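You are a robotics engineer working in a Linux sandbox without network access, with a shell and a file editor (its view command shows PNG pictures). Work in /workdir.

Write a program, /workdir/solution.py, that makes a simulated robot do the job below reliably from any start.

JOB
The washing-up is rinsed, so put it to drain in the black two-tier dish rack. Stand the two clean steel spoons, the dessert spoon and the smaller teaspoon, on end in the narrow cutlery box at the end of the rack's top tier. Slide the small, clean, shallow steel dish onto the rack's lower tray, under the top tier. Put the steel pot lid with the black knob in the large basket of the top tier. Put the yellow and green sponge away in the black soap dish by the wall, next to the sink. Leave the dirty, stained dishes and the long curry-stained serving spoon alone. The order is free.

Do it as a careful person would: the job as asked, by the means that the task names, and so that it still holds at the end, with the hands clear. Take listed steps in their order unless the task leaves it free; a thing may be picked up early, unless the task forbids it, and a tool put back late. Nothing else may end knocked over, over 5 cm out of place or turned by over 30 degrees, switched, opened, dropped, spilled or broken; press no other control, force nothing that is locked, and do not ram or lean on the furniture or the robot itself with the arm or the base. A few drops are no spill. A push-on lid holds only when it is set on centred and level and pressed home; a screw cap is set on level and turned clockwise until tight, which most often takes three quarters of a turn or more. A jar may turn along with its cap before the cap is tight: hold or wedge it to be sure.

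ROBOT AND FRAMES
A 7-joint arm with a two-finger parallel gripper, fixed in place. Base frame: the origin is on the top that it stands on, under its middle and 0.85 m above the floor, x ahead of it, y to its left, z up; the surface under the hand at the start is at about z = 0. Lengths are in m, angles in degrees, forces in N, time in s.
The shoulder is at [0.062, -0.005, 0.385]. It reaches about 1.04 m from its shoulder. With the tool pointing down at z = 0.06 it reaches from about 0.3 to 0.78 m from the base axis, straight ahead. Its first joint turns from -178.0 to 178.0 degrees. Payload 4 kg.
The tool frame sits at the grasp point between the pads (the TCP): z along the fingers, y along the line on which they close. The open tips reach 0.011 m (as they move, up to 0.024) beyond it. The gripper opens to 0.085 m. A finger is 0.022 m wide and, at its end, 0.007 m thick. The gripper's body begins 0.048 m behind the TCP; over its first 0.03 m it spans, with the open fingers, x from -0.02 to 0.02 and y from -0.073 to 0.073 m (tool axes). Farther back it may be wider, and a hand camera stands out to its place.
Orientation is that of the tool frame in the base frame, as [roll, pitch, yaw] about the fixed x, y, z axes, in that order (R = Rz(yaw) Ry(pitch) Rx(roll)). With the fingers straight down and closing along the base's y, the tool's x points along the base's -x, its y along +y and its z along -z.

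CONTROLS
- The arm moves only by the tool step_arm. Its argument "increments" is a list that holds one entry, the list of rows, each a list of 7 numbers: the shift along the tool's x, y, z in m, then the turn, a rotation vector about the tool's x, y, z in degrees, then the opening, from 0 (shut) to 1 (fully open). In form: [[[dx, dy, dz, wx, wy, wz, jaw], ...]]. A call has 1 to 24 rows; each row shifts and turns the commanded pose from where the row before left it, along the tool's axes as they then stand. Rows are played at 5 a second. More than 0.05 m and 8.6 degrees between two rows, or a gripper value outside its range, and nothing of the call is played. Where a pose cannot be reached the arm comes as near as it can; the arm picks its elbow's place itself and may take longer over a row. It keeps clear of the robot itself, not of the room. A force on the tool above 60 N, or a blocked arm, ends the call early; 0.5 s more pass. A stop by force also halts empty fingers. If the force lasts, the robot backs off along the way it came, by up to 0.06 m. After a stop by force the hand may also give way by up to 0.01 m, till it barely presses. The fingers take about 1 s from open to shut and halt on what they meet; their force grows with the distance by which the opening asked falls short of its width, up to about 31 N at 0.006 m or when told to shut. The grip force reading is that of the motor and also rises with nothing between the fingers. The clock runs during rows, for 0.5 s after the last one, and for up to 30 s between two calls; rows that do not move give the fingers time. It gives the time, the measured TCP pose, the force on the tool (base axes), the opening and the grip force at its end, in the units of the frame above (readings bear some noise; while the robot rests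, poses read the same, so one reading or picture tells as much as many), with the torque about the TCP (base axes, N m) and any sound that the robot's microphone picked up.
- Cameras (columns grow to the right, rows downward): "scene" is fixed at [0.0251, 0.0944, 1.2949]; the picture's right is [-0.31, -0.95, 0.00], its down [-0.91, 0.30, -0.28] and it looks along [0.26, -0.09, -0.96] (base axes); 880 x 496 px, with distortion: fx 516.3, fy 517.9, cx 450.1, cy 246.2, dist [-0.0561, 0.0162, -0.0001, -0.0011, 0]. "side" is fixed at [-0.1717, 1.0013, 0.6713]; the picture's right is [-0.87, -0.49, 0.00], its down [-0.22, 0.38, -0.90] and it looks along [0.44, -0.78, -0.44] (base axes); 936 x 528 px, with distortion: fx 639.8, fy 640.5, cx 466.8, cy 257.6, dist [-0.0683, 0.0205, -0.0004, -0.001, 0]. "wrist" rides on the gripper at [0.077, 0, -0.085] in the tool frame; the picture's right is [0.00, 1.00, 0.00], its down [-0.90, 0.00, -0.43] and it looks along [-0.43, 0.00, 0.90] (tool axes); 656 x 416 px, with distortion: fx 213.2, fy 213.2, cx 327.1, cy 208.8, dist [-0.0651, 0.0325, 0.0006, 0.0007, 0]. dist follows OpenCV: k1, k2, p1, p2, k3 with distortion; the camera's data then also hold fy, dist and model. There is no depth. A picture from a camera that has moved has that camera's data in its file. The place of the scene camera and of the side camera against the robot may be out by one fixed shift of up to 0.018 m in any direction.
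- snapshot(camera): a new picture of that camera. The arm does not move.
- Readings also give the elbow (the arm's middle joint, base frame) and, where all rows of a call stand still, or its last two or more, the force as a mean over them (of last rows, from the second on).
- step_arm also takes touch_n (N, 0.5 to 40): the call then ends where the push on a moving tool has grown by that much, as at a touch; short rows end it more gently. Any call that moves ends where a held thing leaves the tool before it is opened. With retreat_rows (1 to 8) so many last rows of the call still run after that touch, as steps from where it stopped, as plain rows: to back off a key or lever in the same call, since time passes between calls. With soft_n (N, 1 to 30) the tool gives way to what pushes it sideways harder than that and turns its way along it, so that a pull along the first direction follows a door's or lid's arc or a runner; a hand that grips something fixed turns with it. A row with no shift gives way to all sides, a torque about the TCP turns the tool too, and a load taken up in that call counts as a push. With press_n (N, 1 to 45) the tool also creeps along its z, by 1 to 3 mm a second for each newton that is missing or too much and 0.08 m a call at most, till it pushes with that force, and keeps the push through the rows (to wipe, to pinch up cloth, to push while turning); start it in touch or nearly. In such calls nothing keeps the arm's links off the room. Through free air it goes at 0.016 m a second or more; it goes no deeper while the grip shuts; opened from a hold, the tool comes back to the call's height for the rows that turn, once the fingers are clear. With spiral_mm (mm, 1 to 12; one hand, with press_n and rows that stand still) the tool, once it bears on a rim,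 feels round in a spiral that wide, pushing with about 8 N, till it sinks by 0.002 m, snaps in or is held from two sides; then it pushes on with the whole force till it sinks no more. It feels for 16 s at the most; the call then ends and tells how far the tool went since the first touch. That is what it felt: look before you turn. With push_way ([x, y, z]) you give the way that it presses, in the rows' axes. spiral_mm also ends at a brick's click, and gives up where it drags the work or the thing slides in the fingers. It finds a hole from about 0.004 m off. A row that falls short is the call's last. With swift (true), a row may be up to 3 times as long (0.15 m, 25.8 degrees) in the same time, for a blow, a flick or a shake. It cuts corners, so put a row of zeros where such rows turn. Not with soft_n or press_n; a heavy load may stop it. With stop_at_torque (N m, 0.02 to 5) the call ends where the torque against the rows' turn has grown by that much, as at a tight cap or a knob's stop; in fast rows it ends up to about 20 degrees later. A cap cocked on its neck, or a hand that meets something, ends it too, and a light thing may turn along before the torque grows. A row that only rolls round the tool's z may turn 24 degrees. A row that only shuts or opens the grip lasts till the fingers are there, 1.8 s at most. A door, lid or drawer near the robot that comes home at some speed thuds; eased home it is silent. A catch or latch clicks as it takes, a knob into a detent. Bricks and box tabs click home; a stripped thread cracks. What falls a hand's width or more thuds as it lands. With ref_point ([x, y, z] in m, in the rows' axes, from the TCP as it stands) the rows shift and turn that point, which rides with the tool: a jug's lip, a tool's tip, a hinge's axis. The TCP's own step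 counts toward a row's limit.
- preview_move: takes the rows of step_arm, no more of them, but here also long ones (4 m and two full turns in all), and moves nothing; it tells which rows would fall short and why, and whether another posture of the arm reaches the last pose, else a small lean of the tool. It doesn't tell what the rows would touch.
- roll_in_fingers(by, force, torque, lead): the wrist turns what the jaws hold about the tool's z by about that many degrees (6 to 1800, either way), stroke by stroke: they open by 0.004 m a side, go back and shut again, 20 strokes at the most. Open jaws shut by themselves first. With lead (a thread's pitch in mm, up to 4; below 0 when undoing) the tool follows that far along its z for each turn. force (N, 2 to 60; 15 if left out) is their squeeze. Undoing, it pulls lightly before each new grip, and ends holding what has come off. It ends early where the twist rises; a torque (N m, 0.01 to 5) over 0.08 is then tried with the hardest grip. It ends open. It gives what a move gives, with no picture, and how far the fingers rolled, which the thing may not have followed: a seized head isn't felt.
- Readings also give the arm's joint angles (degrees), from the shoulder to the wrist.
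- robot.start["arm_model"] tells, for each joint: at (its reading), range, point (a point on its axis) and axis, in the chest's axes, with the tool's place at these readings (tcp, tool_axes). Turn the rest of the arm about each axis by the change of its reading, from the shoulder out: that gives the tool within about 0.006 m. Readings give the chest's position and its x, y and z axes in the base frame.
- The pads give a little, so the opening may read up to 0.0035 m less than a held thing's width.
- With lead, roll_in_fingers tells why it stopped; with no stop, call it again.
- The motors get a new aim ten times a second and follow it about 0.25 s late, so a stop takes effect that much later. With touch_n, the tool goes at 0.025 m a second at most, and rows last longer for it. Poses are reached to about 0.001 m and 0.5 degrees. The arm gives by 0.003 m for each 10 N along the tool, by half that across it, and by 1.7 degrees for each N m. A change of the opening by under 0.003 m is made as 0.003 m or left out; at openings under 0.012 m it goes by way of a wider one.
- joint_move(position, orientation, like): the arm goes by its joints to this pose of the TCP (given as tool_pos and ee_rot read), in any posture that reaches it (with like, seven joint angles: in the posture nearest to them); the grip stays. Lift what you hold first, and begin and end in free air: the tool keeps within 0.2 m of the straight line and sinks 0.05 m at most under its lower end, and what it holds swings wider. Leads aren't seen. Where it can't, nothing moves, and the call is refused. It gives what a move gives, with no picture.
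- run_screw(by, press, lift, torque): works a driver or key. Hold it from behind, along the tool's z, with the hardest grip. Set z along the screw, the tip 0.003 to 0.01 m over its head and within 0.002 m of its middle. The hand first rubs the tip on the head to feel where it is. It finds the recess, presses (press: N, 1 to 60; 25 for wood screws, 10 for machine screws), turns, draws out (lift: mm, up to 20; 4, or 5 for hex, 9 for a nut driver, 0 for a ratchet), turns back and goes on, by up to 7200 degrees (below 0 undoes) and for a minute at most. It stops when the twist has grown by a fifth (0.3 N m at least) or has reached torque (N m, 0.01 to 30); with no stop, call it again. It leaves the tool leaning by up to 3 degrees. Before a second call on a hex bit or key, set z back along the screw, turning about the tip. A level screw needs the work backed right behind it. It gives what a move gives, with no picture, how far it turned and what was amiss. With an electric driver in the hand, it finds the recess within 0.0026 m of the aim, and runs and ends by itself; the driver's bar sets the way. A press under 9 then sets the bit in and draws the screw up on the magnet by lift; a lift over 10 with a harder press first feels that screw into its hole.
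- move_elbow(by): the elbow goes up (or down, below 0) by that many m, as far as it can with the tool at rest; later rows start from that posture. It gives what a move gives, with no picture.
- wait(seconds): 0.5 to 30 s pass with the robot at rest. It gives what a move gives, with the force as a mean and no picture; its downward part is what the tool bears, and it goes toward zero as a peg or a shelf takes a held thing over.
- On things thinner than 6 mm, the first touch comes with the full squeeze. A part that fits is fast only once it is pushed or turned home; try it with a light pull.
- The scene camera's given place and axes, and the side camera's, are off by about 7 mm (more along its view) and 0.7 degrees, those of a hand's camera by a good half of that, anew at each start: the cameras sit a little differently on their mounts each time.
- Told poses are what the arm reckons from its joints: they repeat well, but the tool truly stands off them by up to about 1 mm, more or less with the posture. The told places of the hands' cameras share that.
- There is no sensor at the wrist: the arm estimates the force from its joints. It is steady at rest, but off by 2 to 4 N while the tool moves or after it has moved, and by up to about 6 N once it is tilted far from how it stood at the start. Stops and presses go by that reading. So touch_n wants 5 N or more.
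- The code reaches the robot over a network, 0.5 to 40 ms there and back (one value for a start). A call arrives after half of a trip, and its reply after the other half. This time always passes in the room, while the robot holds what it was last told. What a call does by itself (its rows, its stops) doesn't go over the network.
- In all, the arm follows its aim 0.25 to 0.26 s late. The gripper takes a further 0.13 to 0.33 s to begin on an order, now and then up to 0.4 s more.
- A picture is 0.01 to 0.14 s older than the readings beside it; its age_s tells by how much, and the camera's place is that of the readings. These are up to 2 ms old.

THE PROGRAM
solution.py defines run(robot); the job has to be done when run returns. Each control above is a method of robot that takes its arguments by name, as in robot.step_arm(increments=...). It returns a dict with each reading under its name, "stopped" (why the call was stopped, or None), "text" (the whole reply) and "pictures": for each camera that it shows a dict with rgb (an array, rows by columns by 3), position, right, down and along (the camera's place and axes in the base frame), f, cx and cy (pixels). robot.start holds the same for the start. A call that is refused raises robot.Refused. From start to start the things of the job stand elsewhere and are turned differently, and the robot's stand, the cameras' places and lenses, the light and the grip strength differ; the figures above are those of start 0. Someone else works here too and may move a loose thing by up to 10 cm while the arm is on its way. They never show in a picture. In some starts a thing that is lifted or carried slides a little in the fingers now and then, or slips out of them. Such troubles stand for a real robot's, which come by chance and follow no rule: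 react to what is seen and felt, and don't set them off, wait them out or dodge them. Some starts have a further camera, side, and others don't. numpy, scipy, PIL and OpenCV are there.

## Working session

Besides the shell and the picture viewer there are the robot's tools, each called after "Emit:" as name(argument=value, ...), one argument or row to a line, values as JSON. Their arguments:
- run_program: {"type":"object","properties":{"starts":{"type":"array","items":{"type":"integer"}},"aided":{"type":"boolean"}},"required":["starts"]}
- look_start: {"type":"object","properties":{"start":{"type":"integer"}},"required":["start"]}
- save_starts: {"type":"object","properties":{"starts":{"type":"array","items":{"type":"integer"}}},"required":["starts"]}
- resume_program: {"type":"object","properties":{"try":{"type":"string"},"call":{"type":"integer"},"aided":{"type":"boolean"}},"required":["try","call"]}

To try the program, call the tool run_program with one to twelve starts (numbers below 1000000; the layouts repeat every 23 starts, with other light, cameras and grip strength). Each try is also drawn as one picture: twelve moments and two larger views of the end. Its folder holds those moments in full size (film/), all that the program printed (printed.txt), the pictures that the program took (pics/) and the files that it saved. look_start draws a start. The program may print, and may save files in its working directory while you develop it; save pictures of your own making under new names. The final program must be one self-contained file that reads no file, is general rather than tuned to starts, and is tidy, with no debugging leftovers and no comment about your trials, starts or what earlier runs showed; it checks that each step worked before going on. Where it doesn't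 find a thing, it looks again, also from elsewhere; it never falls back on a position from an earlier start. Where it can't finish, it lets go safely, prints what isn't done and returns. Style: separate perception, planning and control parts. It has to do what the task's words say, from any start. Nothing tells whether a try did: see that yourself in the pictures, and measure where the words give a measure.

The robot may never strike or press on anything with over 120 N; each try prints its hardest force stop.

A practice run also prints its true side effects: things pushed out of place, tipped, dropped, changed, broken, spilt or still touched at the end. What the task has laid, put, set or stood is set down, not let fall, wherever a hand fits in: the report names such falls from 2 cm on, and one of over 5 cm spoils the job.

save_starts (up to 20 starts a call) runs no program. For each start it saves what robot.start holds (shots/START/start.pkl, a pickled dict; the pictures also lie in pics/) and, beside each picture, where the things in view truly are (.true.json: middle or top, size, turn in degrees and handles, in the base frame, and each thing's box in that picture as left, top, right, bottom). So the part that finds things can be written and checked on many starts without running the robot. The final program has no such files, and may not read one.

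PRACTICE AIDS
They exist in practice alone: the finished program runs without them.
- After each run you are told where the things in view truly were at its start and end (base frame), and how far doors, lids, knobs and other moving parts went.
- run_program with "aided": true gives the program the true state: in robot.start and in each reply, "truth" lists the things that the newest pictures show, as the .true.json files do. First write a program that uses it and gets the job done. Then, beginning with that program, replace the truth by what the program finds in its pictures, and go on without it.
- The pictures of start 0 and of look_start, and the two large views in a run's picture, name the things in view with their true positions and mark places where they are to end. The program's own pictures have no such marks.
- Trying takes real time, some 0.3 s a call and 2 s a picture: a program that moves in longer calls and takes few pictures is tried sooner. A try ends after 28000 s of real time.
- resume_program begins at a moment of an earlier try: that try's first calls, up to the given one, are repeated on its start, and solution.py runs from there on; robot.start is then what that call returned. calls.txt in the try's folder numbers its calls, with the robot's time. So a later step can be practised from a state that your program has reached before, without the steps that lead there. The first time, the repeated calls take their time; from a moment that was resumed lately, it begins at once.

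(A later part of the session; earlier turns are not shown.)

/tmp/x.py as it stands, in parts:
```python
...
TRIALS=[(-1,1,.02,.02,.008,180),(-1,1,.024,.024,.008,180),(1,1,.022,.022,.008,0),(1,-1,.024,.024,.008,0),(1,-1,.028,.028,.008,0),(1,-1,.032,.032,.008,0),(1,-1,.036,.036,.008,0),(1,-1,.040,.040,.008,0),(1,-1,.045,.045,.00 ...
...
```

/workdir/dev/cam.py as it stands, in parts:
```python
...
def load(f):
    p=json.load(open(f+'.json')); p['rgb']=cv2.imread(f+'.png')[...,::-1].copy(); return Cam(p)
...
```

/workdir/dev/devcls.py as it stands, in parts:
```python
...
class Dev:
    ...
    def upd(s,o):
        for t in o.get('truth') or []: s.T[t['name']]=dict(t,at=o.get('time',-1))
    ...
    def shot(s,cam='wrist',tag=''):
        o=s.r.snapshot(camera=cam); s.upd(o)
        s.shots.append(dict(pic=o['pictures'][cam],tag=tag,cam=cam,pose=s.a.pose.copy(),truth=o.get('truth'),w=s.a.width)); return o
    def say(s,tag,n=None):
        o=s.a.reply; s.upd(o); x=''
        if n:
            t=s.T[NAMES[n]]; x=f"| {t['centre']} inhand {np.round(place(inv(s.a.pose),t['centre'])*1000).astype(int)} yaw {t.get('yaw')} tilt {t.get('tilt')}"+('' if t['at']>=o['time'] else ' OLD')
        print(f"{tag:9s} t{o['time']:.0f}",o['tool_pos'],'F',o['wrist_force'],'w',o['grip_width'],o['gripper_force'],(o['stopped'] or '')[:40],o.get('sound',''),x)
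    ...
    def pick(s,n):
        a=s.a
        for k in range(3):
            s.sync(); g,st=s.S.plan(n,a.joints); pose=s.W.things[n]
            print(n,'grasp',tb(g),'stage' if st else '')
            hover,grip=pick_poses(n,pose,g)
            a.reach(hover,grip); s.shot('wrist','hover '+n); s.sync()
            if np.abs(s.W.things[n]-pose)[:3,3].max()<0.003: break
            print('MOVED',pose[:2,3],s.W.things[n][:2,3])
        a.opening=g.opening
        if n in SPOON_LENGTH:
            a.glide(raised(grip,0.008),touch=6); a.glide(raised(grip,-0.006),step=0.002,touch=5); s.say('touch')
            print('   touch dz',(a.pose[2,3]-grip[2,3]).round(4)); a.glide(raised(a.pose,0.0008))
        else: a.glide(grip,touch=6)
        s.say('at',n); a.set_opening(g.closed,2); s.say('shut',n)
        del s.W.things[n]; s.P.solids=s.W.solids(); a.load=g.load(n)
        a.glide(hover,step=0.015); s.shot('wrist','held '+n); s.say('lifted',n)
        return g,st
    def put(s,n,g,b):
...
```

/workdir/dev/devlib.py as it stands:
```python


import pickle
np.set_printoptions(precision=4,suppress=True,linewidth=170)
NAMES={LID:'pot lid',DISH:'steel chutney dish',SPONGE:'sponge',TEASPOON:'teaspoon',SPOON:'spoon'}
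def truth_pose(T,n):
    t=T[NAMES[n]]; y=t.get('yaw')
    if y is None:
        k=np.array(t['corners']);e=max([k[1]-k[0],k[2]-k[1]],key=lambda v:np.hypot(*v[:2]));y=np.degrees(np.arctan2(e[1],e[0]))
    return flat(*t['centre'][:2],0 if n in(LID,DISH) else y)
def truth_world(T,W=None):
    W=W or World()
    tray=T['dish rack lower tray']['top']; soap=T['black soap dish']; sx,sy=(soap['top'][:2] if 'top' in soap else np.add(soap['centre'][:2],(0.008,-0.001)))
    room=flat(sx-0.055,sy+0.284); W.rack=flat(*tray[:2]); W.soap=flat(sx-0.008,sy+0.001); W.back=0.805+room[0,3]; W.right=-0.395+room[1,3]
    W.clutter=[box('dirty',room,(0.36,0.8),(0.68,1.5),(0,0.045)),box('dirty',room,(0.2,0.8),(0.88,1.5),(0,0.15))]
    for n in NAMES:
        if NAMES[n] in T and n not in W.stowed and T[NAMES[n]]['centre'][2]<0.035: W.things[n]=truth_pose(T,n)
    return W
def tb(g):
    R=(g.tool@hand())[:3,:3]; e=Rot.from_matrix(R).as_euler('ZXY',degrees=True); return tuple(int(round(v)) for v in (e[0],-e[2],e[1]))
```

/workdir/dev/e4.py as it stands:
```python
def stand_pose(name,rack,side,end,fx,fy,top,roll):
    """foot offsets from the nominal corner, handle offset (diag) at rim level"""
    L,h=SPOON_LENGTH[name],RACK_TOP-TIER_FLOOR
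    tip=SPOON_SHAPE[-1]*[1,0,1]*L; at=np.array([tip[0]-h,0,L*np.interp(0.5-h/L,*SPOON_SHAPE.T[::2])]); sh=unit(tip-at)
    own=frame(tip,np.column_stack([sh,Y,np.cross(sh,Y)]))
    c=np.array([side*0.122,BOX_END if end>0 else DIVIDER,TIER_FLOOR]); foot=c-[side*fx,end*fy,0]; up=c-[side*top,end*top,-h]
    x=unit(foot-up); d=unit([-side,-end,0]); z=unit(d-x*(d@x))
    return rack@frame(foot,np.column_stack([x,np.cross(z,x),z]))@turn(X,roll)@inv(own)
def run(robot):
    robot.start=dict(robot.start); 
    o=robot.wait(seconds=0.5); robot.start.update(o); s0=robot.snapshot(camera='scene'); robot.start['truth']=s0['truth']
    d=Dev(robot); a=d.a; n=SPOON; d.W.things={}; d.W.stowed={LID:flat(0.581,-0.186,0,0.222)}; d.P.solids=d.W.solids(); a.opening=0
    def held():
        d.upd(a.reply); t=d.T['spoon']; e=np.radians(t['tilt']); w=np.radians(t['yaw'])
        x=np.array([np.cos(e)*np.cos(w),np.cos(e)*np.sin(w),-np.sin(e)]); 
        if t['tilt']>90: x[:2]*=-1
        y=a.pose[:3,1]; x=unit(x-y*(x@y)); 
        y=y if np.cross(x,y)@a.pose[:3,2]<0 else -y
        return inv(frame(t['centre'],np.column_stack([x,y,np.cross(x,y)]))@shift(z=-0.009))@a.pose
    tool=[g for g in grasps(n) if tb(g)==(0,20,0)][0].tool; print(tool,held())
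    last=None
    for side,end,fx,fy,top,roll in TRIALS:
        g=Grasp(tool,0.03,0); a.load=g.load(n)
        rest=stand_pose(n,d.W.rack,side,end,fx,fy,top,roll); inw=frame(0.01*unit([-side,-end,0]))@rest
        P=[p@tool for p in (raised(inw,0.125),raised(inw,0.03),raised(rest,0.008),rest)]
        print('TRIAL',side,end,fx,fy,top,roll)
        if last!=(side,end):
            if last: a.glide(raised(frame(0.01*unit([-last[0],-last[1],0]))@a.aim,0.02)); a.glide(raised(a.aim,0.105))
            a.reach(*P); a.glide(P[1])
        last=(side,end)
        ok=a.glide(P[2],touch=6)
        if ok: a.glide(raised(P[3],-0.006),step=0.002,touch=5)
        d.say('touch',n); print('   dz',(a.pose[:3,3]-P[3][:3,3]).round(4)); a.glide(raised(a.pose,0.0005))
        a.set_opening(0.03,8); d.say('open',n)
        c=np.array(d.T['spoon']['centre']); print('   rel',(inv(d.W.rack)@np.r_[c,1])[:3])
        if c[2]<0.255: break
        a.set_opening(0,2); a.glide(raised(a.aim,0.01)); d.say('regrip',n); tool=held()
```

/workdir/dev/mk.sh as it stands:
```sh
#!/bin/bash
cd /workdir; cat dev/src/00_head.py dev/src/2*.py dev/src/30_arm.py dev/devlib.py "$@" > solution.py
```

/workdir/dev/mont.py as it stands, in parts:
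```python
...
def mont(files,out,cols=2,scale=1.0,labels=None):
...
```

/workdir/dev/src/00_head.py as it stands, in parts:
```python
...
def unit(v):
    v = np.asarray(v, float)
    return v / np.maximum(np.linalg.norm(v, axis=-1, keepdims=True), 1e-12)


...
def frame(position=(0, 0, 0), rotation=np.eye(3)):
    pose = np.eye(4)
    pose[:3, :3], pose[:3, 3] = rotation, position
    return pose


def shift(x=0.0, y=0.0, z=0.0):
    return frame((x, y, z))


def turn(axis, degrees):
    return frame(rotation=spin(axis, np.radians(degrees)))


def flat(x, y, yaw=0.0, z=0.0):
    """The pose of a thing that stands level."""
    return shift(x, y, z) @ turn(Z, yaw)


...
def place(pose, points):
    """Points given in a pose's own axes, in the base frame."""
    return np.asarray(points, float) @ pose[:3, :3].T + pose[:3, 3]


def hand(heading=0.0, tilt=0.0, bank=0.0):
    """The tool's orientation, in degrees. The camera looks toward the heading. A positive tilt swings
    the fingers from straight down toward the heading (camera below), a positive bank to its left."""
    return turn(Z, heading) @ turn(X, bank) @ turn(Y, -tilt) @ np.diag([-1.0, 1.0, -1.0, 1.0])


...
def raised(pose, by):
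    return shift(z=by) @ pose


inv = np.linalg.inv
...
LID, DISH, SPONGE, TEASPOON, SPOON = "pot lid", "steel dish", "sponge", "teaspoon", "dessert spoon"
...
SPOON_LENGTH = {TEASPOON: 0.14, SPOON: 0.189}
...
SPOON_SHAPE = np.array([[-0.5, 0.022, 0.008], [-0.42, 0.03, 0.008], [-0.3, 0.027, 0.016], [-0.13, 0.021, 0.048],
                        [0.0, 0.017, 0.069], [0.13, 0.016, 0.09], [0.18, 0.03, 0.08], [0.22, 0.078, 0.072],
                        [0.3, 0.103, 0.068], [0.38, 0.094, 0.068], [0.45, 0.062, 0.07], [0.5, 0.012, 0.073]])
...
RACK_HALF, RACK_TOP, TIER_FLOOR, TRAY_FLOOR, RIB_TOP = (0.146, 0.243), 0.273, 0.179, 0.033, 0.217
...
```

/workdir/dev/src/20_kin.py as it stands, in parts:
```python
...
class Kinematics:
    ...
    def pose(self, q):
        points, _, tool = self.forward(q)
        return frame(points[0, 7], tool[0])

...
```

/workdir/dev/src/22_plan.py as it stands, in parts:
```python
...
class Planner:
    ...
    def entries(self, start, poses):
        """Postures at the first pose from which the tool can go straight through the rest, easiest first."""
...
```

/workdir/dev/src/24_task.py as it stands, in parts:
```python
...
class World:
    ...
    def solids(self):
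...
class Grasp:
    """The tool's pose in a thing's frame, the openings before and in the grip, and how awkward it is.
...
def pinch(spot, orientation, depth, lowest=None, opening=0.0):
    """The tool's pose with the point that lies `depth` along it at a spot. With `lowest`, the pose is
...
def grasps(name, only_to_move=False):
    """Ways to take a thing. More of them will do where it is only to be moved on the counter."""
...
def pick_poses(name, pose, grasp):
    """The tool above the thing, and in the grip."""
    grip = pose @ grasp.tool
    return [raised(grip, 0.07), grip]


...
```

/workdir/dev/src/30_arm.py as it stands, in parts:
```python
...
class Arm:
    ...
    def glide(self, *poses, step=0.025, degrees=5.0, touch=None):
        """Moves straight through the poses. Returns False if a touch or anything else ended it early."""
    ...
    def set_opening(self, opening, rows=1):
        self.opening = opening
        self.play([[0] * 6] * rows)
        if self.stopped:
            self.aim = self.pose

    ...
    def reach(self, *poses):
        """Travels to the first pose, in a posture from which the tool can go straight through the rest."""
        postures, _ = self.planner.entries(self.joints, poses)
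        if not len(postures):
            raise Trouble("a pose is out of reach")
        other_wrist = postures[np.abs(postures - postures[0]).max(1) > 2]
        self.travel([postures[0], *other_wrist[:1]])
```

Emit:
resume_program(
  try="runs/007_start0",
  call=100,
  aided=true,
)

```text
start 0: the program ran to its end; ended at 222 s after 9 calls; force stops 0; side effects: none; picture: runs/008_start0/film.png
truly, at the start (base frame, m): spoon middle [0.293, 0.274, 0.009], turned 179.0 degrees; dish rack cutlery box top [0.581, 0.039, 0.179], turned 180.0 degrees; teaspoon middle [0.446, 0.535, 0.007], turned -144.0 degrees; steel chutney dish middle [0.241, 0.405, 0.015], turned 68.0 degrees; dish rack lower tray top [0.581, -0.138, 0.033], turned 180.0 degrees; pot lid middle [0.624, 0.311, 0.028], turned 101.0 degrees; dish rack top basket top [0.581, -0.186, 0.179], turned 180.0 degrees; sponge middle [0.7, 0.509, 0.016]; black soap dish top [0.055, -0.284, 0.004], turned 180.0 degrees; canister middle [0.65, 0.43, 0.773], turned -97.0 degrees
truly, at the end (base frame, m): spoon middle [0.507, 0.047, 0.229], turned -37.0 degrees; dish rack cutlery box top [0.581, 0.039, 0.179], turned -180.0 degrees; teaspoon middle [0.698, 0.003, 0.244], turned 137.0 degrees; steel chutney dish middle [0.508, -0.202, 0.048], turned -77.0 degrees; dish rack lower tray top [0.581, -0.138, 0.033], turned -180.0 degrees; pot lid middle [0.581, -0.186, 0.25], turned 42.0 degrees; sponge middle [0.085, -0.283, 0.032]; black soap dish top [0.055, -0.284, 0.004], turned 180.0 degrees; dish rack middle [0.581, -0.138, 0.138], turned -180.0 degrees; drying mat middle [0.527, -0.133, 0.002], turned -180.0 degrees
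truly, parts that move: sink wall socket switch turns from -7 (shut) to 7 (open) degrees: -7 at the start, -7 to -7 on the way, -7 at the end; left tap handle turns from 0 (shut) to 90 (open) degrees: 0 at the start, 0 to 0 on the way, 0 at the end
[[-0.9397  0.      0.342  -0.0409]
 [ 0.      1.      0.      0.    ]
 [-0.342   0.     -0.9397  0.0272]
 [ 0.      0.      0.      1.    ]] [[-0.9397  0.      0.342  -0.0407]
 [-0.      1.      0.     -0.0003]
 [-0.342  -0.     -0.9397  0.0281]
 [ 0.      0.      0.      1.    ]]
TRIAL -1 1 0.02 0.02 0.008 180
touch     t219 [0.4521, 0.0908, 0.3102] F [1.4, -0.4, 3.0] w 0.0107 31.3 stopped in row 8: the force on the tool   | [0.47, 0.073, 0.273] inhand [-33   0  31] yaw -44.0 tilt 100
   dz [ 0.0001 -0.0002  0.0006]
open      t222 [0.4521, 0.0908, 0.3101] F [1.4, -0.7, 1.8] w 0.0303 0.1   | [0.507, 0.047, 0.229] inhand [-69  -8  82] yaw -37.0 tilt 152
   rel [-0.074  0.185  0.229]
```

```bash
cd /workdir; cat > dev/e5.py <<'E'
def run(robot):
    d=Dev(robot); a=d.a; a.set_opening(0)
    def rack(): d.upd(a.reply); return flat(*d.T['dish rack lower tray']['top'][:2])
    def probe(tag,start,head,zs,tilt=15,reach=0.06):
        w=np.array([np.cos(np.radians(head)),np.sin(np.radians(head)),0])
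        for o in (hand(head+180,-tilt),hand(head,tilt)):
            c=max([np.array([x,0,0.024]) for x in (-0.011,0.011)],key=lambda c:place(o,c)@w)
            P=lambda z,s=0: frame(place(rack(),(*start,z))+s*w-place(o,c))@o
            if len(d.P.entries(a.joints,[P(0.32),P(zs[-1]),P(zs[-1],reach)])[0]): break
        a.reach(P(0.32),P(zs[-1]),P(zs[-1],reach)); out=[]
        for z in zs:
            if not a.glide(P(z),touch=6): out.append(f'{z}: blocked {place(inv(rack())@a.pose,c)}'); a.glide(raised(a.pose,0.01)); break
            a.glide(P(z,reach),step=0.003,touch=5); p=place(inv(rack())@a.pose,c); out.append(f'{p[2]:.3f}: {p[0]:.4f} {p[1]:.4f}'+('' if a.stopped else ' none')); a.glide(P(z))
        a.glide(P(0.32)); print(tag,'|'.join(out),rack()[:2,3])
    zs=(0.269,0.255,0.24,0.22,0.195)
    probe('back',(0.1,-0.05),0,zs); probe('front',(-0.1,-0.05),180,zs)
    probe('end',(0,0.2),90,zs); probe('div',(0,0.155),-90,zs)
    for s,e in ((1,1),(-1,1),(1,-1),(-1,-1)):
        probe(f'corner{s}{e}',(s*0.097,0.178+e*0.017),np.degrees(np.arctan2(e,s)),(0.269,0.255))
E
dev/mk.sh dev/devcls.py dev/e5.py; python3 dev/fake.py 0 | grep -v jm | cut -c1-100
```

```text
back 0.269: 0.1600 -0.0500 none|0.255: 0.1600 -0.0500 none|0.240: 0.1600 -0.0500 none|0.220: 0.1600 
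front 0.269: -0.1600 -0.0500 none|0.255: -0.1600 -0.0500 none|0.240: -0.1600 -0.0500 none|0.220: -0.
end 0.269: 0.0000 0.2600 none|0.255: 0.0000 0.2600 none|0.240: 0.0000 0.2600 none|0.220: 0.0000 0.26
div 0.269: 0.0000 0.0950 none|0.255: 0.0000 0.0950 none|0.240: 0.0000 0.0950 none|0.220: 0.0000 0.09
corner11 0.269: 0.1394 0.2374 none|0.255: 0.1394 0.2374 none [ 0.581 -0.138]
corner-11 0.269: -0.1394 0.2374 none|0.255: -0.1394 0.2374 none [ 0.581 -0.138]
corner1-1 0.269: 0.1394 0.1186 none|0.255: 0.1394 0.1186 none [ 0.581 -0.138]
corner-1-1 0.269: -0.1394 0.1186 none|0.255: -0.1394 0.1186 none [ 0.581 -0.138]
start 0 cpu 0.9 sim 265
```

Emit:
run_program(
  starts=[0],
  aided=true,
)

```text
start 0: the program ran to its end; ended at 238 s after 101 calls; force stops 0; side effects: none; picture: runs/009_start0/film.png
truly, at the start (base frame, m): spoon middle [0.293, 0.274, 0.009], turned 179.0 degrees; dish rack cutlery box top [0.581, 0.039, 0.179], turned 180.0 degrees; teaspoon middle [0.446, 0.535, 0.007], turned -144.0 degrees; steel chutney dish middle [0.241, 0.405, 0.015], turned 68.0 degrees; dish rack lower tray top [0.581, -0.138, 0.033], turned 180.0 degrees; pot lid middle [0.624, 0.311, 0.028], turned 101.0 degrees; dish rack top basket top [0.581, -0.186, 0.179], turned 180.0 degrees; sponge middle [0.7, 0.509, 0.016]; black soap dish top [0.055, -0.284, 0.004], turned 180.0 degrees; canister middle [0.65, 0.43, 0.773], turned -97.0 degrees
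truly, at the end (base frame, m): spoon middle [0.293, 0.274, 0.009], turned 179.0 degrees; dish rack cutlery box top [0.578, 0.035, 0.179], turned 179.0 degrees; teaspoon middle [0.446, 0.535, 0.007], turned -144.0 degrees; steel chutney dish middle [0.241, 0.405, 0.015], turned 68.0 degrees; dish rack lower tray top [0.573, -0.142, 0.033], turned 179.0 degrees; pot lid middle [0.624, 0.311, 0.028], turned 101.0 degrees; dish rack top basket top [0.572, -0.19, 0.179], turned 179.0 degrees; sponge middle [0.7, 0.509, 0.016]; black soap dish top [0.055, -0.284, 0.004], turned 180.0 degrees; dish rack middle [0.573, -0.142, 0.138], turned 179.0 degrees; drying mat middle [0.527, -0.133, 0.002], turned 180.0 degrees
truly, parts that move: sink wall socket switch turns from -7 (shut) to 7 (open) degrees: -7 at the start, -7 to -7 on the way, -7 at the end
back 0.269: 0.1286 -0.0504|0.257: 0.1272 -0.0494|0.239: 0.1262 -0.0506|0.221: 0.1248 -0.0494|0.195: 0.1227 -0.0495 [ 0.581 -0.138]
front 0.269: -0.1286 -0.0508|0.254: -0.1267 -0.0482|0.240: -0.1272 -0.0495|0.220: -0.1236 -0.0491|0.194: -0.1220 -0.0499 [ 0.573 -0.141]
end 0.269: -0.0001 0.2291|0.254: 0.0001 0.2278|0.240: -0.0002 0.2266|0.220: 0.0002 0.2250|0.195: 0.0001 0.2230 [ 0.573 -0.141]
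div 0.269: -0.0007 0.1301|0.255: 0.0002 0.1300|0.240: 0.0001 0.1300|0.220: -0.0012 0.1304|0.195: 0.0001 0.1297 [ 0.574 -0.142]
corner11 0.269: 0.1261 0.2217|0.254: 0.1213 0.2207 [ 0.574 -0.142]
corner-11 0.271: -0.1219 0.2212|0.255: -0.1190 0.2178 [ 0.573 -0.142]
corner1-1 0.269: 0.1268 0.1307|0.254: 0.1271 0.1305 [ 0.575 -0.142]
corner-1-1 0.271: -0.1227 0.1351|0.255: -0.1198 0.1371 [ 0.573 -0.142]
```

```bash
cd /workdir
sed -i 's/c=np.array(\[side\*0.122,BOX_END if end>0 else DIVIDER,TIER_FLOOR\])/c=np.array([side*0.1286,0.229 if end>0 else 0.130,TIER_FLOOR])/' dev/e4.py
sed -i 's/d.W.things={}; /d.W.things={}; d.W.stowed={}; /' dev/e4.py
(cat dev/devcls.py; echo "TRIALS=[(1,1,.026,.026,.009,0),(1,1,.03,.03,.009,0),(1,1,.034,.034,.009,0),(1,1,.038,.038,.009,0),(1,1,.042,.042,.009,0),(1,1,.046,.046,.009,0),(1,1,.05,.05,.009,0),(1,1,.055,.055,.009,0)]"; cat dev/e4.py) > /tmp/x.py; dev/mk.sh /tmp/x.py; grep -n "^[0-9]* " runs/007_start0/calls.txt | sed -n '58,70p'
```

```text
58:58 126.6 s joint_move
59:59 129.8 s joint_move
60:60 129.8 s snapshot
61:61 132.8 s step_arm
62:62 134.7 s step_arm
63:63 135.4 s step_arm
64:64 137.0 s step_arm
65:65 138.5 s step_arm
66:66 138.5 s snapshot
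67:67 140.9 s joint_move
68:68 143.6 s step_arm
69:69 145.3 s step_arm
70:70 146.1 s step_arm
```

```bash
cd /workdir; python3 - <<'E'
s=open('dev/e4.py').read()
a=s.index("    robot.start=dict"); b=s.index("    def held():")
s=s[:a]+"    d=Dev(robot); a=d.a; n=WHICH; g0,_=d.pick(n); d.shot('scene')\n"+s[b:]
s=s.replace("tool=[g for g in grasps(n) if tb(g)==(0,20,0)][0].tool; print(tool,held())","tool=g0.tool").replace("d.T['spoon']","d.T[NAMES[n]]").replace("shift(z=-0.009)","shift(z=-0.0475*SPOON_LENGTH[n])").replace("c[2]<0.255","c[2]<0.179+0.4*SPOON_LENGTH[n]")
open('dev/e4.py','w').write(s)
E
(cat dev/devcls.py; echo "WHICH=SPOON;TRIALS=[(1,-1,f,f,.009,0) for f in (.026,.03,.034,.038,.042,.046,.05,.055)]"; cat dev/e4.py) > /tmp/x.py; dev/mk.sh /tmp/x.py
```

```text
(no output)
```

Emit:
run_program(
  starts=[0],
  aided=true,
)

```text
start 0: the program ran to its end; ended at 34 s after 17 calls; force stops 0; side effects: none; picture: runs/010_start0/film.png
truly, at the start (base frame, m): spoon middle [0.293, 0.274, 0.009], turned 179.0 degrees; dish rack cutlery box top [0.581, 0.039, 0.179], turned 180.0 degrees; teaspoon middle [0.446, 0.535, 0.007], turned -144.0 degrees; steel chutney dish middle [0.241, 0.405, 0.015], turned 68.0 degrees; dish rack lower tray top [0.581, -0.138, 0.033], turned 180.0 degrees; pot lid middle [0.624, 0.311, 0.028], turned 101.0 degrees; dish rack top basket top [0.581, -0.186, 0.179], turned 180.0 degrees; sponge middle [0.7, 0.509, 0.016]; black soap dish top [0.055, -0.284, 0.004], turned 180.0 degrees; canister middle [0.65, 0.43, 0.773], turned -97.0 degrees
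truly, at the end (base frame, m): spoon middle [0.652, 0.033, 0.233], turned 146.0 degrees; teaspoon middle [0.446, 0.535, 0.007], turned -144.0 degrees; steel chutney dish middle [0.241, 0.405, 0.015], turned 68.0 degrees; dish rack lower tray top [0.581, -0.138, 0.033], turned -180.0 degrees; pot lid middle [0.624, 0.311, 0.028], turned 101.0 degrees; dish rack top basket top [0.581, -0.186, 0.179], turned -180.0 degrees; sponge middle [0.7, 0.509, 0.016]; black soap dish top [0.055, -0.284, 0.004], turned 180.0 degrees; dish rack middle [0.581, -0.138, 0.138], turned -180.0 degrees; drying mat middle [0.527, -0.133, 0.002], turned -180.0 degrees
dessert spoon grasp (0, 30, 0) 
touch     t15 [0.3371, 0.2732, 0.0265] F [-3.0, -3.2, 0.8] w 0.0218 0.1 stopped in row 7: the force on the tool   
   touch dz -0.0006
at        t16 [0.3371, 0.273, 0.0275] F [-3.1, -2.7, -0.2] w 0.0218 0.0   | [0.293, 0.274, 0.009] inhand [-29   0  38] yaw 179.0 tilt 0
shut      t17 [0.3371, 0.273, 0.0275] F [-3.0, -2.8, -0.1] w 0.0107 31.3   | [0.293, 0.274, 0.009] inhand [-29   0  38] yaw 179.0 tilt 0
lifted    t18 [0.3367, 0.273, 0.0969] F [-2.0, -2.0, -0.8] w 0.0107 31.3   | [0.293, 0.274, 0.078] inhand [-28   0  38] yaw 179.0 tilt 0
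TRIAL 1 -1 0.026 0.026 0.009 0
touch     t31 [0.6987, 0.0032, 0.3171] F [0.3, -1.1, 2.4] w 0.0107 32.0 stopped in row 7: the force on the tool   | [0.704, -0.002, 0.27] inhand [-29   0  38] yaw 136.0 tilt 75
   dz [ 0.0007 -0.0004  0.0004]
open      t34 [0.6982, 0.0031, 0.3177] F [0.7, -0.9, 1.2] w 0.0303 0.1   | [0.652, 0.033, 0.233] inhand [-98  12  20] yaw 146.0 tilt 36
   rel [0.071 0.171 0.233]
```

```bash
cd /workdir; python3 - <<'E'
s=open('dev/e4.py').read()
s=s.replace("g0,_=d.pick(n); d.shot('scene')","g0,st=d.pick(n)\n    if st: d.put(n,g0,st); g0,st=d.pick(n)\n    d.shot('wrist')")
s=s.replace("g=Grasp(tool,0.03,0)","g=Grasp(tool,0.022,0)").replace("a.set_opening(0.03,8)","a.set_opening(0.022,8)")
s=s.replace("d.say('touch',n); print('   dz',(a.pose[:3,3]-P[3][:3,3]).round(4));","d.upd(a.reply); print('   held',d.T[NAMES[n]]['centre'],d.T[NAMES[n]]['yaw'],d.T[NAMES[n]]['tilt'],'dz',(a.pose[:3,3]-P[3][:3,3]).round(4));")
s=s.replace("d.say('open',n)","d.upd(a.reply)").replace("[:3])\n","[:3],d.T[NAMES[n]]['yaw'],d.T[NAMES[n]]['tilt'])\n").replace("d.say('regrip',n); ","")
open('dev/e4.py','w').write(s)
s=open('dev/devcls.py').read()
s=s.replace("    def say(s,tag,n=None):\n","    QUIET=False\n    def say(s,tag,n=None):\n        if s.QUIET: return\n")
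open('dev/devcls.py','w').write(s)
E
(cat dev/devcls.py; echo "Dev.QUIET=True;WHICH=TEASPOON;TRIALS=[(1,-1,f,f,.011,0) for f in (.022,.026,.03,.033,.036,.039,.042,.046,.05,.055)]"; cat dev/e4.py) > /tmp/x.py; dev/mk.sh /tmp/x.py
```

```text
(no output)
```

Emit:
run_program(
  starts=[0],
  aided=true,
)

```text
start 0: the program ran to its end; ended at 61 s after 34 calls; force stops 0; side effects: none; picture: runs/011_start0/film.png
truly, at the start (base frame, m): spoon middle [0.293, 0.274, 0.009], turned 179.0 degrees; dish rack cutlery box top [0.581, 0.039, 0.179], turned 180.0 degrees; teaspoon middle [0.446, 0.535, 0.007], turned -144.0 degrees; steel chutney dish middle [0.241, 0.405, 0.015], turned 68.0 degrees; dish rack lower tray top [0.581, -0.138, 0.033], turned 180.0 degrees; pot lid middle [0.624, 0.311, 0.028], turned 101.0 degrees; dish rack top basket top [0.581, -0.186, 0.179], turned 180.0 degrees; sponge middle [0.7, 0.509, 0.016]; black soap dish top [0.055, -0.284, 0.004], turned 180.0 degrees; canister middle [0.65, 0.43, 0.773], turned -97.0 degrees
truly, at the end (base frame, m): spoon middle [0.293, 0.274, 0.009], turned 179.0 degrees; teaspoon middle [0.409, 0.443, 0.007], turned -175.0 degrees; steel chutney dish middle [0.241, 0.405, 0.015], turned 68.0 degrees; dish rack lower tray top [0.581, -0.138, 0.033], turned 180.0 degrees; pot lid middle [0.624, 0.311, 0.028], turned 101.0 degrees; dish rack top basket top [0.581, -0.186, 0.179], turned 180.0 degrees; sponge middle [0.7, 0.509, 0.016]; black soap dish top [0.055, -0.284, 0.004], turned 180.0 degrees; dish rack middle [0.581, -0.138, 0.138], turned 180.0 degrees; drying mat middle [0.527, -0.133, 0.002], turned 180.0 degrees
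truly, parts that move: sink wall socket switch turns from -7 (shut) to 7 (open) degrees: -7 at the start, -7 to -7 on the way, -7 at the end
teaspoon grasp (180, 0, 0) stage
   touch dz -0.0008
   berth [-0.171  0.583  0.   ] tool z [ 0.  0. -1.]
   dz 0.0005
teaspoon grasp (0, 30, 0) 
   touch dz -0.0008
TRIAL 1 -1 0.022 0.022 0.011 0
   held [0.409, 0.443, 0.007] -175.0 0 dz [-0.0002 -0.0002 -0.0064]
   rel [-0.172  0.581  0.007] -175.0 0
```

```bash
cd /workdir; cat runs/011_start0/calls.txt | sed -n 17,34p | paste - - - ; python3 - <<'E'
import sys; sys.path.insert(0,'dev')
from cam import *; from mont import mont
import glob
f=sorted(glob.glob('runs/011_start0/pics/*.png')); print(f)
S=pickle.load(open(f'runs/007_start0/shots.pkl','rb')); print([s['tag'] for s in S])
mont([f[-3],f[-2]]+[s['pic']['rgb'][...,::-1].copy() for s in S if s['tag'] in('hover dessert spoon','held dessert spoon')],'pics/a.png',2,1.0)
E
```

```text
17 25.6 s snapshot	18 34.9 s joint_move	19 34.9 s snapshot
20 37.9 s step_arm	21 39.9 s step_arm	22 40.6 s step_arm
23 42.1 s step_arm	24 43.0 s step_arm	25 43.0 s snapshot
26 43.0 s snapshot	27 47.5 s joint_move	28 50.0 s joint_move
29 52.5 s joint_move	30 53.8 s step_arm	31 55.3 s step_arm
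32 57.4 s step_arm	33 58.1 s step_arm	34 60.7 s step_arm
['runs/011_start0/pics/000_scene.png', 'runs/011_start0/pics/000_side.png', 'runs/011_start0/pics/000_wrist.png', 'runs/011_start0/pics/004_wrist.png', 'runs/011_start0/pics/011_wrist.png', 'runs/011_start0/pics/018_wrist.png', 'runs/011_start0/pics/021_wrist.png', 'runs/011_start0/pics/024_wrist.png', 'runs/011_start0/pics/031_wrist.png', 'runs/011_start0/pics/032_wrist.png']
['hover pot lid', 'held pot lid', 'down pot lid', 'after pot lid', 'hover steel dish', 'held steel dish', 'down steel dish', 'after steel dish', 'hover sponge', 'held sponge', 'down sponge', 'after sponge', 'hover teaspoon', 'held teaspoon', 'down teaspoon', 'after teaspoon', 'hover teaspoon', 'held teaspoon', 'down teaspoon', 'after teaspoon', 'hover dessert spoon', 'held dessert spoon', 'down dessert spoon', 'after dessert spoon']
```

View /workdir/pics/a.png

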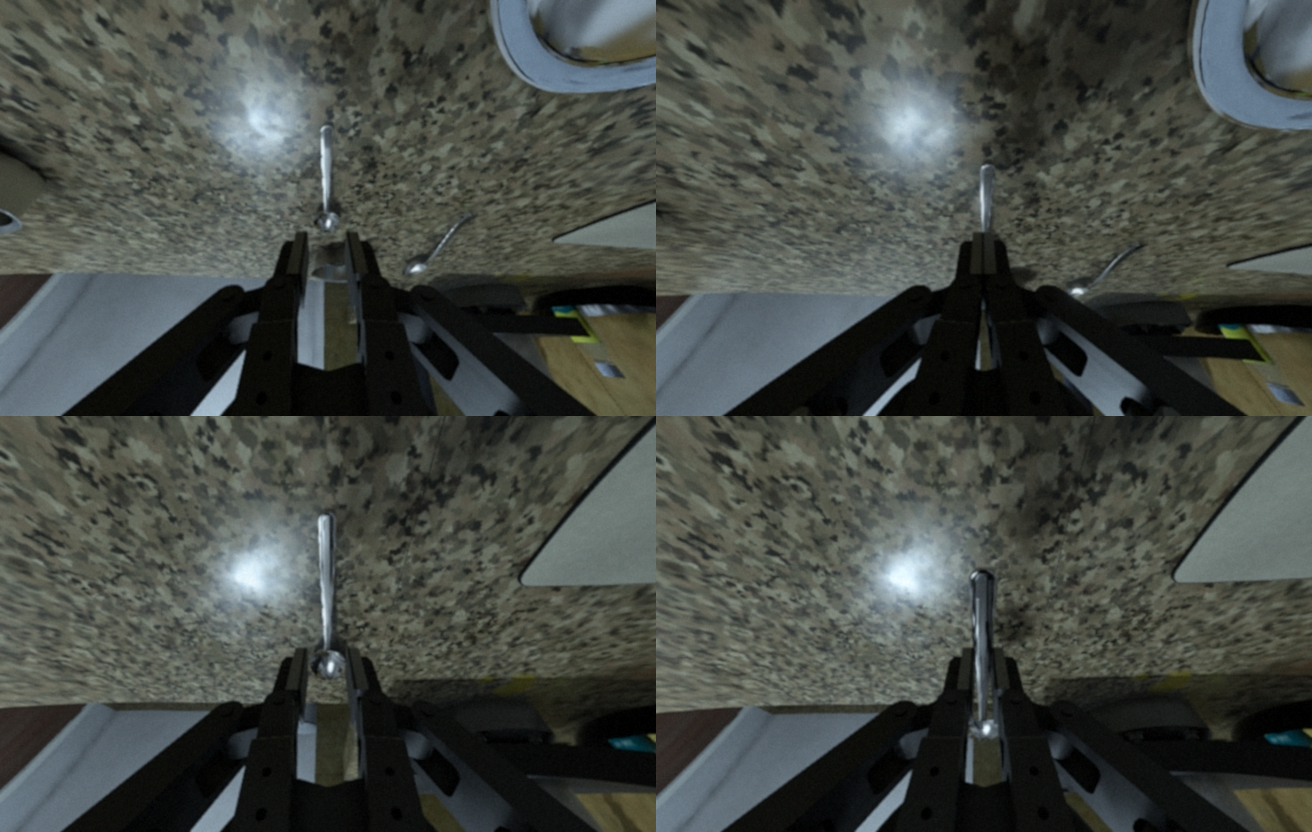

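```bash
cd /workdir; sed -i 's/; a.glide(raised(a.pose,0.0008))//' dev/devcls.py; sed -i "s/        return g,st/        print('   width',a.width,a.stopped); return g,st/" dev/devcls.py
(cat dev/devcls.py; echo "Dev.QUIET=True;WHICH=TEASPOON;TRIALS=[(1,-1,f,f,.011,0) for f in (.022,.026,.03,.033,.036,.039,.042,.046,.05,.055)]"; cat dev/e4.py) > /tmp/x.py; dev/mk.sh /tmp/x.py
```

```text
(no output)
```

Emit:
run_program(
  starts=[0],
  aided=true,
)

```text
start 0: the program ran to its end; ended at 142 s after 89 calls; force stops 0; side effects: none; picture: runs/012_start0/film.png
truly, at the start (base frame, m): spoon middle [0.293, 0.274, 0.009], turned 179.0 degrees; dish rack cutlery box top [0.581, 0.039, 0.179], turned 180.0 degrees; teaspoon middle [0.446, 0.535, 0.007], turned -144.0 degrees; steel chutney dish middle [0.241, 0.405, 0.015], turned 68.0 degrees; dish rack lower tray top [0.581, -0.138, 0.033], turned 180.0 degrees; pot lid middle [0.624, 0.311, 0.028], turned 101.0 degrees; dish rack top basket top [0.581, -0.186, 0.179], turned 180.0 degrees; sponge middle [0.7, 0.509, 0.016]; black soap dish top [0.055, -0.284, 0.004], turned 180.0 degrees; canister middle [0.65, 0.43, 0.773], turned -97.0 degrees
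truly, at the end (base frame, m): spoon middle [0.293, 0.274, 0.009], turned 179.0 degrees; dish rack cutlery box top [0.581, 0.039, 0.179], turned -180.0 degrees; teaspoon middle [0.702, 0.001, 0.246], turned 132.0 degrees; steel chutney dish middle [0.241, 0.405, 0.015], turned 68.0 degrees; dish rack lower tray top [0.581, -0.138, 0.033], turned -180.0 degrees; pot lid middle [0.624, 0.311, 0.028], turned 101.0 degrees; dish rack top basket top [0.581, -0.186, 0.179], turned -180.0 degrees; sponge middle [0.7, 0.509, 0.016]; black soap dish top [0.055, -0.284, 0.004], turned 180.0 degrees; dish rack middle [0.581, -0.138, 0.138], turned -180.0 degrees; drying mat middle [0.527, -0.133, 0.002], turned -180.0 degrees
truly, parts that move: sink wall socket switch turns from -7 (shut) to 7 (open) degrees: -7 at the start, -7 to -7 on the way, -7 at the end
teaspoon grasp (180, 0, 0) stage
   touch dz -0.0008
   width 0.007 None
   berth [-0.171  0.583  0.   ] tool z [ 0.  0. -1.]
   dz -0.0006
teaspoon grasp (0, 30, 0) 
   touch dz -0.0007
   width 0.0089 None
TRIAL 1 -1 0.022 0.022 0.011 0
   held [0.695, 0.007, 0.248] 129.0 83 dz [-0.0003 -0.0001 -0.0002]
   rel [0.121 0.139 0.246] 132.0 76
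TRIAL 1 -1 0.026 0.026 0.011 0
   held [0.702, 0.001, 0.246] 132.0 76 dz [ 0.0005 -0.0002 -0.0064]
   rel [0.121 0.139 0.246] 132.0 76
TRIAL 1 -1 0.03 0.03 0.011 0
   held [0.702, 0.001, 0.246] 132.0 76 dz [ 0.0003 -0.     -0.0064]
   rel [0.121 0.139 0.246] 132.0 76
TRIAL 1 -1 0.033 0.033 0.011 0
   held [0.702, 0.001, 0.246] 132.0 76 dz [ 0.0006  0.0004 -0.0063]
   rel [0.121 0.139 0.246] 132.0 76
TRIAL 1 -1 0.036 0.036 0.011 0
   held [0.702, 0.001, 0.246] 132.0 76 dz [ 0.0007  0.0001 -0.007 ]
   rel [0.121 0.139 0.246] 132.0 76
TRIAL 1 -1 0.039 0.039 0.011 0
   held [0.702, 0.001, 0.246] 132.0 76 dz [ 0.0008  0.0004 -0.0069]
   rel [0.121 0.139 0.246] 132.0 76
TRIAL 1 -1 0.042 0.042 0.011 0
   held [0.702, 0.001, 0.246] 132.0 76 dz [ 0.0008 -0.0003 -0.0068]
   rel [0.121 0.139 0.246] 132.0 76
TRIAL 1 -1 0.046 0.046 0.011 0
   held [0.702, 0.001, 0.246] 132.0 76 dz [ 0.0005  0.0002 -0.0076]
   rel [0.121 0.139 0.246] 132.0 76
TRIAL 1 -1 0.05 0.05 0.011 0
   held [0.702, 0.001, 0.246] 132.0 76 dz [ 0.0006  0.0002 -0.0077]
   rel [0.121 0.139 0.246] 132.0 76
TRIAL 1 -1 0.055 0.055 0.011 0
   held [0.702, 0.001, 0.246] 132.0 76 dz [ 0.0006 -0.0003 -0.0071]
   rel [0.121 0.139 0.246] 132.0 76
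```

```bash
cd /workdir; python3 - <<'E'
s=open('dev/e4.py').read()
s=s.replace("        a.set_opening(0,2); a.glide(raised(a.aim,0.01)); tool=held()","""        sp=a.pose@inv(held()); a.glide(sp@g0.tool@shift(z=0.002),touch=6)
        a.set_opening(0,2); a.glide(raised(a.aim,0.01)); tool=held()
        if a.width<0.002: print('lost'); break""")
open('dev/e4.py','w').write(s)
E
(cat dev/devcls.py; echo "Dev.QUIET=True;WHICH=TEASPOON;TRIALS=[(1,-1,f,f,.009,0) for f in (.026,.03,.033,.036,.039,.042,.046,.05,.055)]"; cat dev/e4.py) > /tmp/x.py; dev/mk.sh /tmp/x.py
```

```text
(no output)
```

Emit:
run_program(
  starts=[0],
  aided=true,
)

```text
start 0: the program ran to its end; ended at 63 s after 35 calls; force stops 0; side effects: none; picture: runs/013_start0/film.png
truly, at the start (base frame, m): spoon middle [0.293, 0.274, 0.009], turned 179.0 degrees; dish rack cutlery box top [0.581, 0.039, 0.179], turned 180.0 degrees; teaspoon middle [0.446, 0.535, 0.007], turned -144.0 degrees; steel chutney dish middle [0.241, 0.405, 0.015], turned 68.0 degrees; dish rack lower tray top [0.581, -0.138, 0.033], turned 180.0 degrees; pot lid middle [0.624, 0.311, 0.028], turned 101.0 degrees; dish rack top basket top [0.581, -0.186, 0.179], turned 180.0 degrees; sponge middle [0.7, 0.509, 0.016]; black soap dish top [0.055, -0.284, 0.004], turned 180.0 degrees; canister middle [0.65, 0.43, 0.773], turned -97.0 degrees
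truly, at the end (base frame, m): spoon middle [0.293, 0.274, 0.009], turned 179.0 degrees; teaspoon middle [0.7, 0.002, 0.245], turned 134.0 degrees; steel chutney dish middle [0.241, 0.405, 0.015], turned 68.0 degrees; dish rack lower tray top [0.581, -0.138, 0.033], turned 180.0 degrees; pot lid middle [0.624, 0.311, 0.028], turned 101.0 degrees; dish rack top basket top [0.581, -0.186, 0.179], turned 180.0 degrees; sponge middle [0.7, 0.509, 0.016]; black soap dish top [0.055, -0.284, 0.004], turned 180.0 degrees; dish rack middle [0.581, -0.138, 0.138], turned 180.0 degrees; drying mat middle [0.527, -0.133, 0.002], turned 180.0 degrees
teaspoon grasp (180, 0, 0) stage
   touch dz -0.0007
   width 0.0078 None
   berth [-0.171  0.583  0.   ] tool z [ 0.  0. -1.]
   dz -0.0007
teaspoon grasp (0, 30, 0) 
   touch dz -0.0007
   width 0.0089 None
TRIAL 1 -1 0.026 0.026 0.009 0
   held [0.696, 0.007, 0.247] 134.0 77 dz [ 0.0005 -0.0002 -0.0014]
   rel [0.119 0.14  0.245] 135.0 73
lost
```

```bash
cd /workdir; cat > dev/e6.py <<'E'
def stand_pose(name,rack,side,end,fx,fy,top,roll):
    L,h=SPOON_LENGTH[name],RACK_TOP-TIER_FLOOR
    tip=SPOON_SHAPE[0]*[1,0,1]*L; at=np.array([tip[0]+h,0,L*np.interp(-0.5+h/L,*SPOON_SHAPE.T[::2])]); sh=unit(tip-at)
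    own=frame(tip,np.column_stack([sh,-Y,np.cross(sh,-Y)]))
    c=np.array([side*0.1286,0.229 if end>0 else 0.130,TIER_FLOOR]); foot=c-[side*fx,end*fy,0]; up=c-[side*top,end*top,-h]
    x=unit(foot-up); d=unit([-side,-end,0]); z=unit(d-x*(d@x))
    return rack@frame(foot,np.column_stack([x,np.cross(z,x),z]))@turn(X,roll)@inv(own)
def run(robot):
    d=Dev(robot); a=d.a; n=SPOON; pose=d.W.things[n]
    tool=pinch((0.11*0.189,0,0.016),hand(180,30),0.014); g=Grasp(tool,0.024,0)
    hover,grip=pick_poses(n,pose,g); a.reach(hover,grip); a.opening=0.024; a.glide(grip,touch=6); a.set_opening(0,2); a.glide(hover); d.shot('wrist'); d.say('lifted',n)
    del d.W.things[n]; d.P.solids=d.W.solids(); a.load=g.load(n); first=True
    def T(): d.upd(a.reply); t=d.T['spoon']; return (inv(d.W.rack)@np.r_[t['centre'],1])[:3],t['yaw'],t['tilt']
    for side,end,fx,fy,top,roll in TRIALS:
        rest=stand_pose(n,d.W.rack,side,end,fx,fy,top,roll); inw=frame(0.01*unit([-side,-end,0]))@rest
        P=[p@tool for p in (raised(inw,0.125),raised(inw,0.03),raised(rest,0.006),rest)]
        if first: a.reach(*P); a.glide(P[1]); first=False
        if a.glide(P[2],touch=6): a.glide(raised(P[3],-0.006),step=0.002,touch=5)
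        print('TRIAL',fx,fy,'held',*T(),'dz',(a.pose[:3,3]-P[3][:3,3]).round(4))
        foot=place(a.pose@inv(tool),(-0.0945,0,0.0015)); R0=(a.pose@inv(tool))[:3,:3]; c0=T()[0]
        a.set_opening(0.024,8); c=T(); print('   rest',*c)
        if c[0][2]<0.255: break
        tw=np.cross(place(a.pose@inv(tool),(0,0,0.009))-foot,c[0]-c0)/0.0945**2
        sp=frame(foot,Rot.from_rotvec(tw).as_matrix()@R0)@shift(0.0945,0,-0.0015); a.glide(sp@tool,touch=6)
        a.set_opening(0,2); tool=inv(sp)@a.pose; a.glide(raised(a.aim,0.006))
        if a.width<0.002: print('lost'); break
E
(cat dev/devcls.py; echo "TRIALS=[(1,-1,f+.005,f,.008,0) for f in (.011,.014,.017,.02,.023,.026,.03,.034,.038,.044)]"; cat dev/e6.py) > /tmp/x.py; dev/mk.sh /tmp/x.py; python3 dev/fake.py 0 | cut -c1-150
```

```text
   jm [0.37 0.26 0.25] [ 55.  26. -12. 122.  59.  48.  57.] travel 84
   jm [0.27 0.27 0.1 ] [ 80.  45.   0. 138. 105.  31.  -6.] travel 63
lifted    t12 [np.float64(0.2652), np.float64(0.2745), np.float64(0.0981)] F [0, 0, 0] w 0.0 0   | [0.293, 0.274, 0.009] inhand [20  0 91] yaw 179.0 t
   jm [0.44 0.29 0.29] [ 65.  26.   3. 117.  68.  46.  20.] travel 38
   jm [0.55 0.19 0.38] [ 48.  21.   5. 104.  53.  50.  -4.] travel 24
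   jm [0.69 0.01 0.43] [ 21.  30.   0.  81.  53.  60. -90.] travel 86
TRIAL 0.016 0.011 held [-0.288  0.412  0.009] 179.0 0 dz [ 0.     0.    -0.006]
   rest [-0.288  0.412  0.009] 179.0 0
start 0 cpu 0.9 sim 29
```

Emit:
run_program(
  starts=[0],
  aided=true,
)

```text
start 0: the program ran to its end; ended at 34 s after 13 calls; force stops 0; side effects: none; picture: runs/014_start0/film.png
truly, at the start (base frame, m): spoon middle [0.293, 0.274, 0.009], turned 179.0 degrees; dish rack cutlery box top [0.581, 0.039, 0.179], turned 180.0 degrees; teaspoon middle [0.446, 0.535, 0.007], turned -144.0 degrees; steel chutney dish middle [0.241, 0.405, 0.015], turned 68.0 degrees; dish rack lower tray top [0.581, -0.138, 0.033], turned 180.0 degrees; pot lid middle [0.624, 0.311, 0.028], turned 101.0 degrees; dish rack top basket top [0.581, -0.186, 0.179], turned 180.0 degrees; sponge middle [0.7, 0.509, 0.016]; black soap dish top [0.055, -0.284, 0.004], turned 180.0 degrees; canister middle [0.65, 0.43, 0.773], turned -97.0 degrees
truly, at the end (base frame, m): spoon middle [0.338, 0.21, 0.009], turned 165.0 degrees; teaspoon middle [0.446, 0.535, 0.007], turned -144.0 degrees; steel chutney dish middle [0.241, 0.405, 0.015], turned 68.0 degrees; dish rack lower tray top [0.581, -0.138, 0.033], turned 180.0 degrees; pot lid middle [0.624, 0.311, 0.028], turned 101.0 degrees; dish rack top basket top [0.581, -0.186, 0.179], turned 180.0 degrees; sponge middle [0.7, 0.509, 0.016]; black soap dish top [0.055, -0.284, 0.004], turned 180.0 degrees; dish rack middle [0.581, -0.138, 0.138], turned 180.0 degrees; drying mat middle [0.527, -0.133, 0.002], turned 180.0 degrees
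lifted    t15 [0.2652, 0.2739, 0.0983] F [0.6, -0.7, -0.8] w 0.0 24.9   | [0.338, 0.21, 0.009] inhand [-19 -63 114] yaw 165.0 tilt 14
TRIAL 0.016 0.011 held [-0.243  0.348  0.009] 165.0 14 dz [ 0.0002  0.0003 -0.0062]
   rest [-0.243  0.348  0.009] 165.0 14
```

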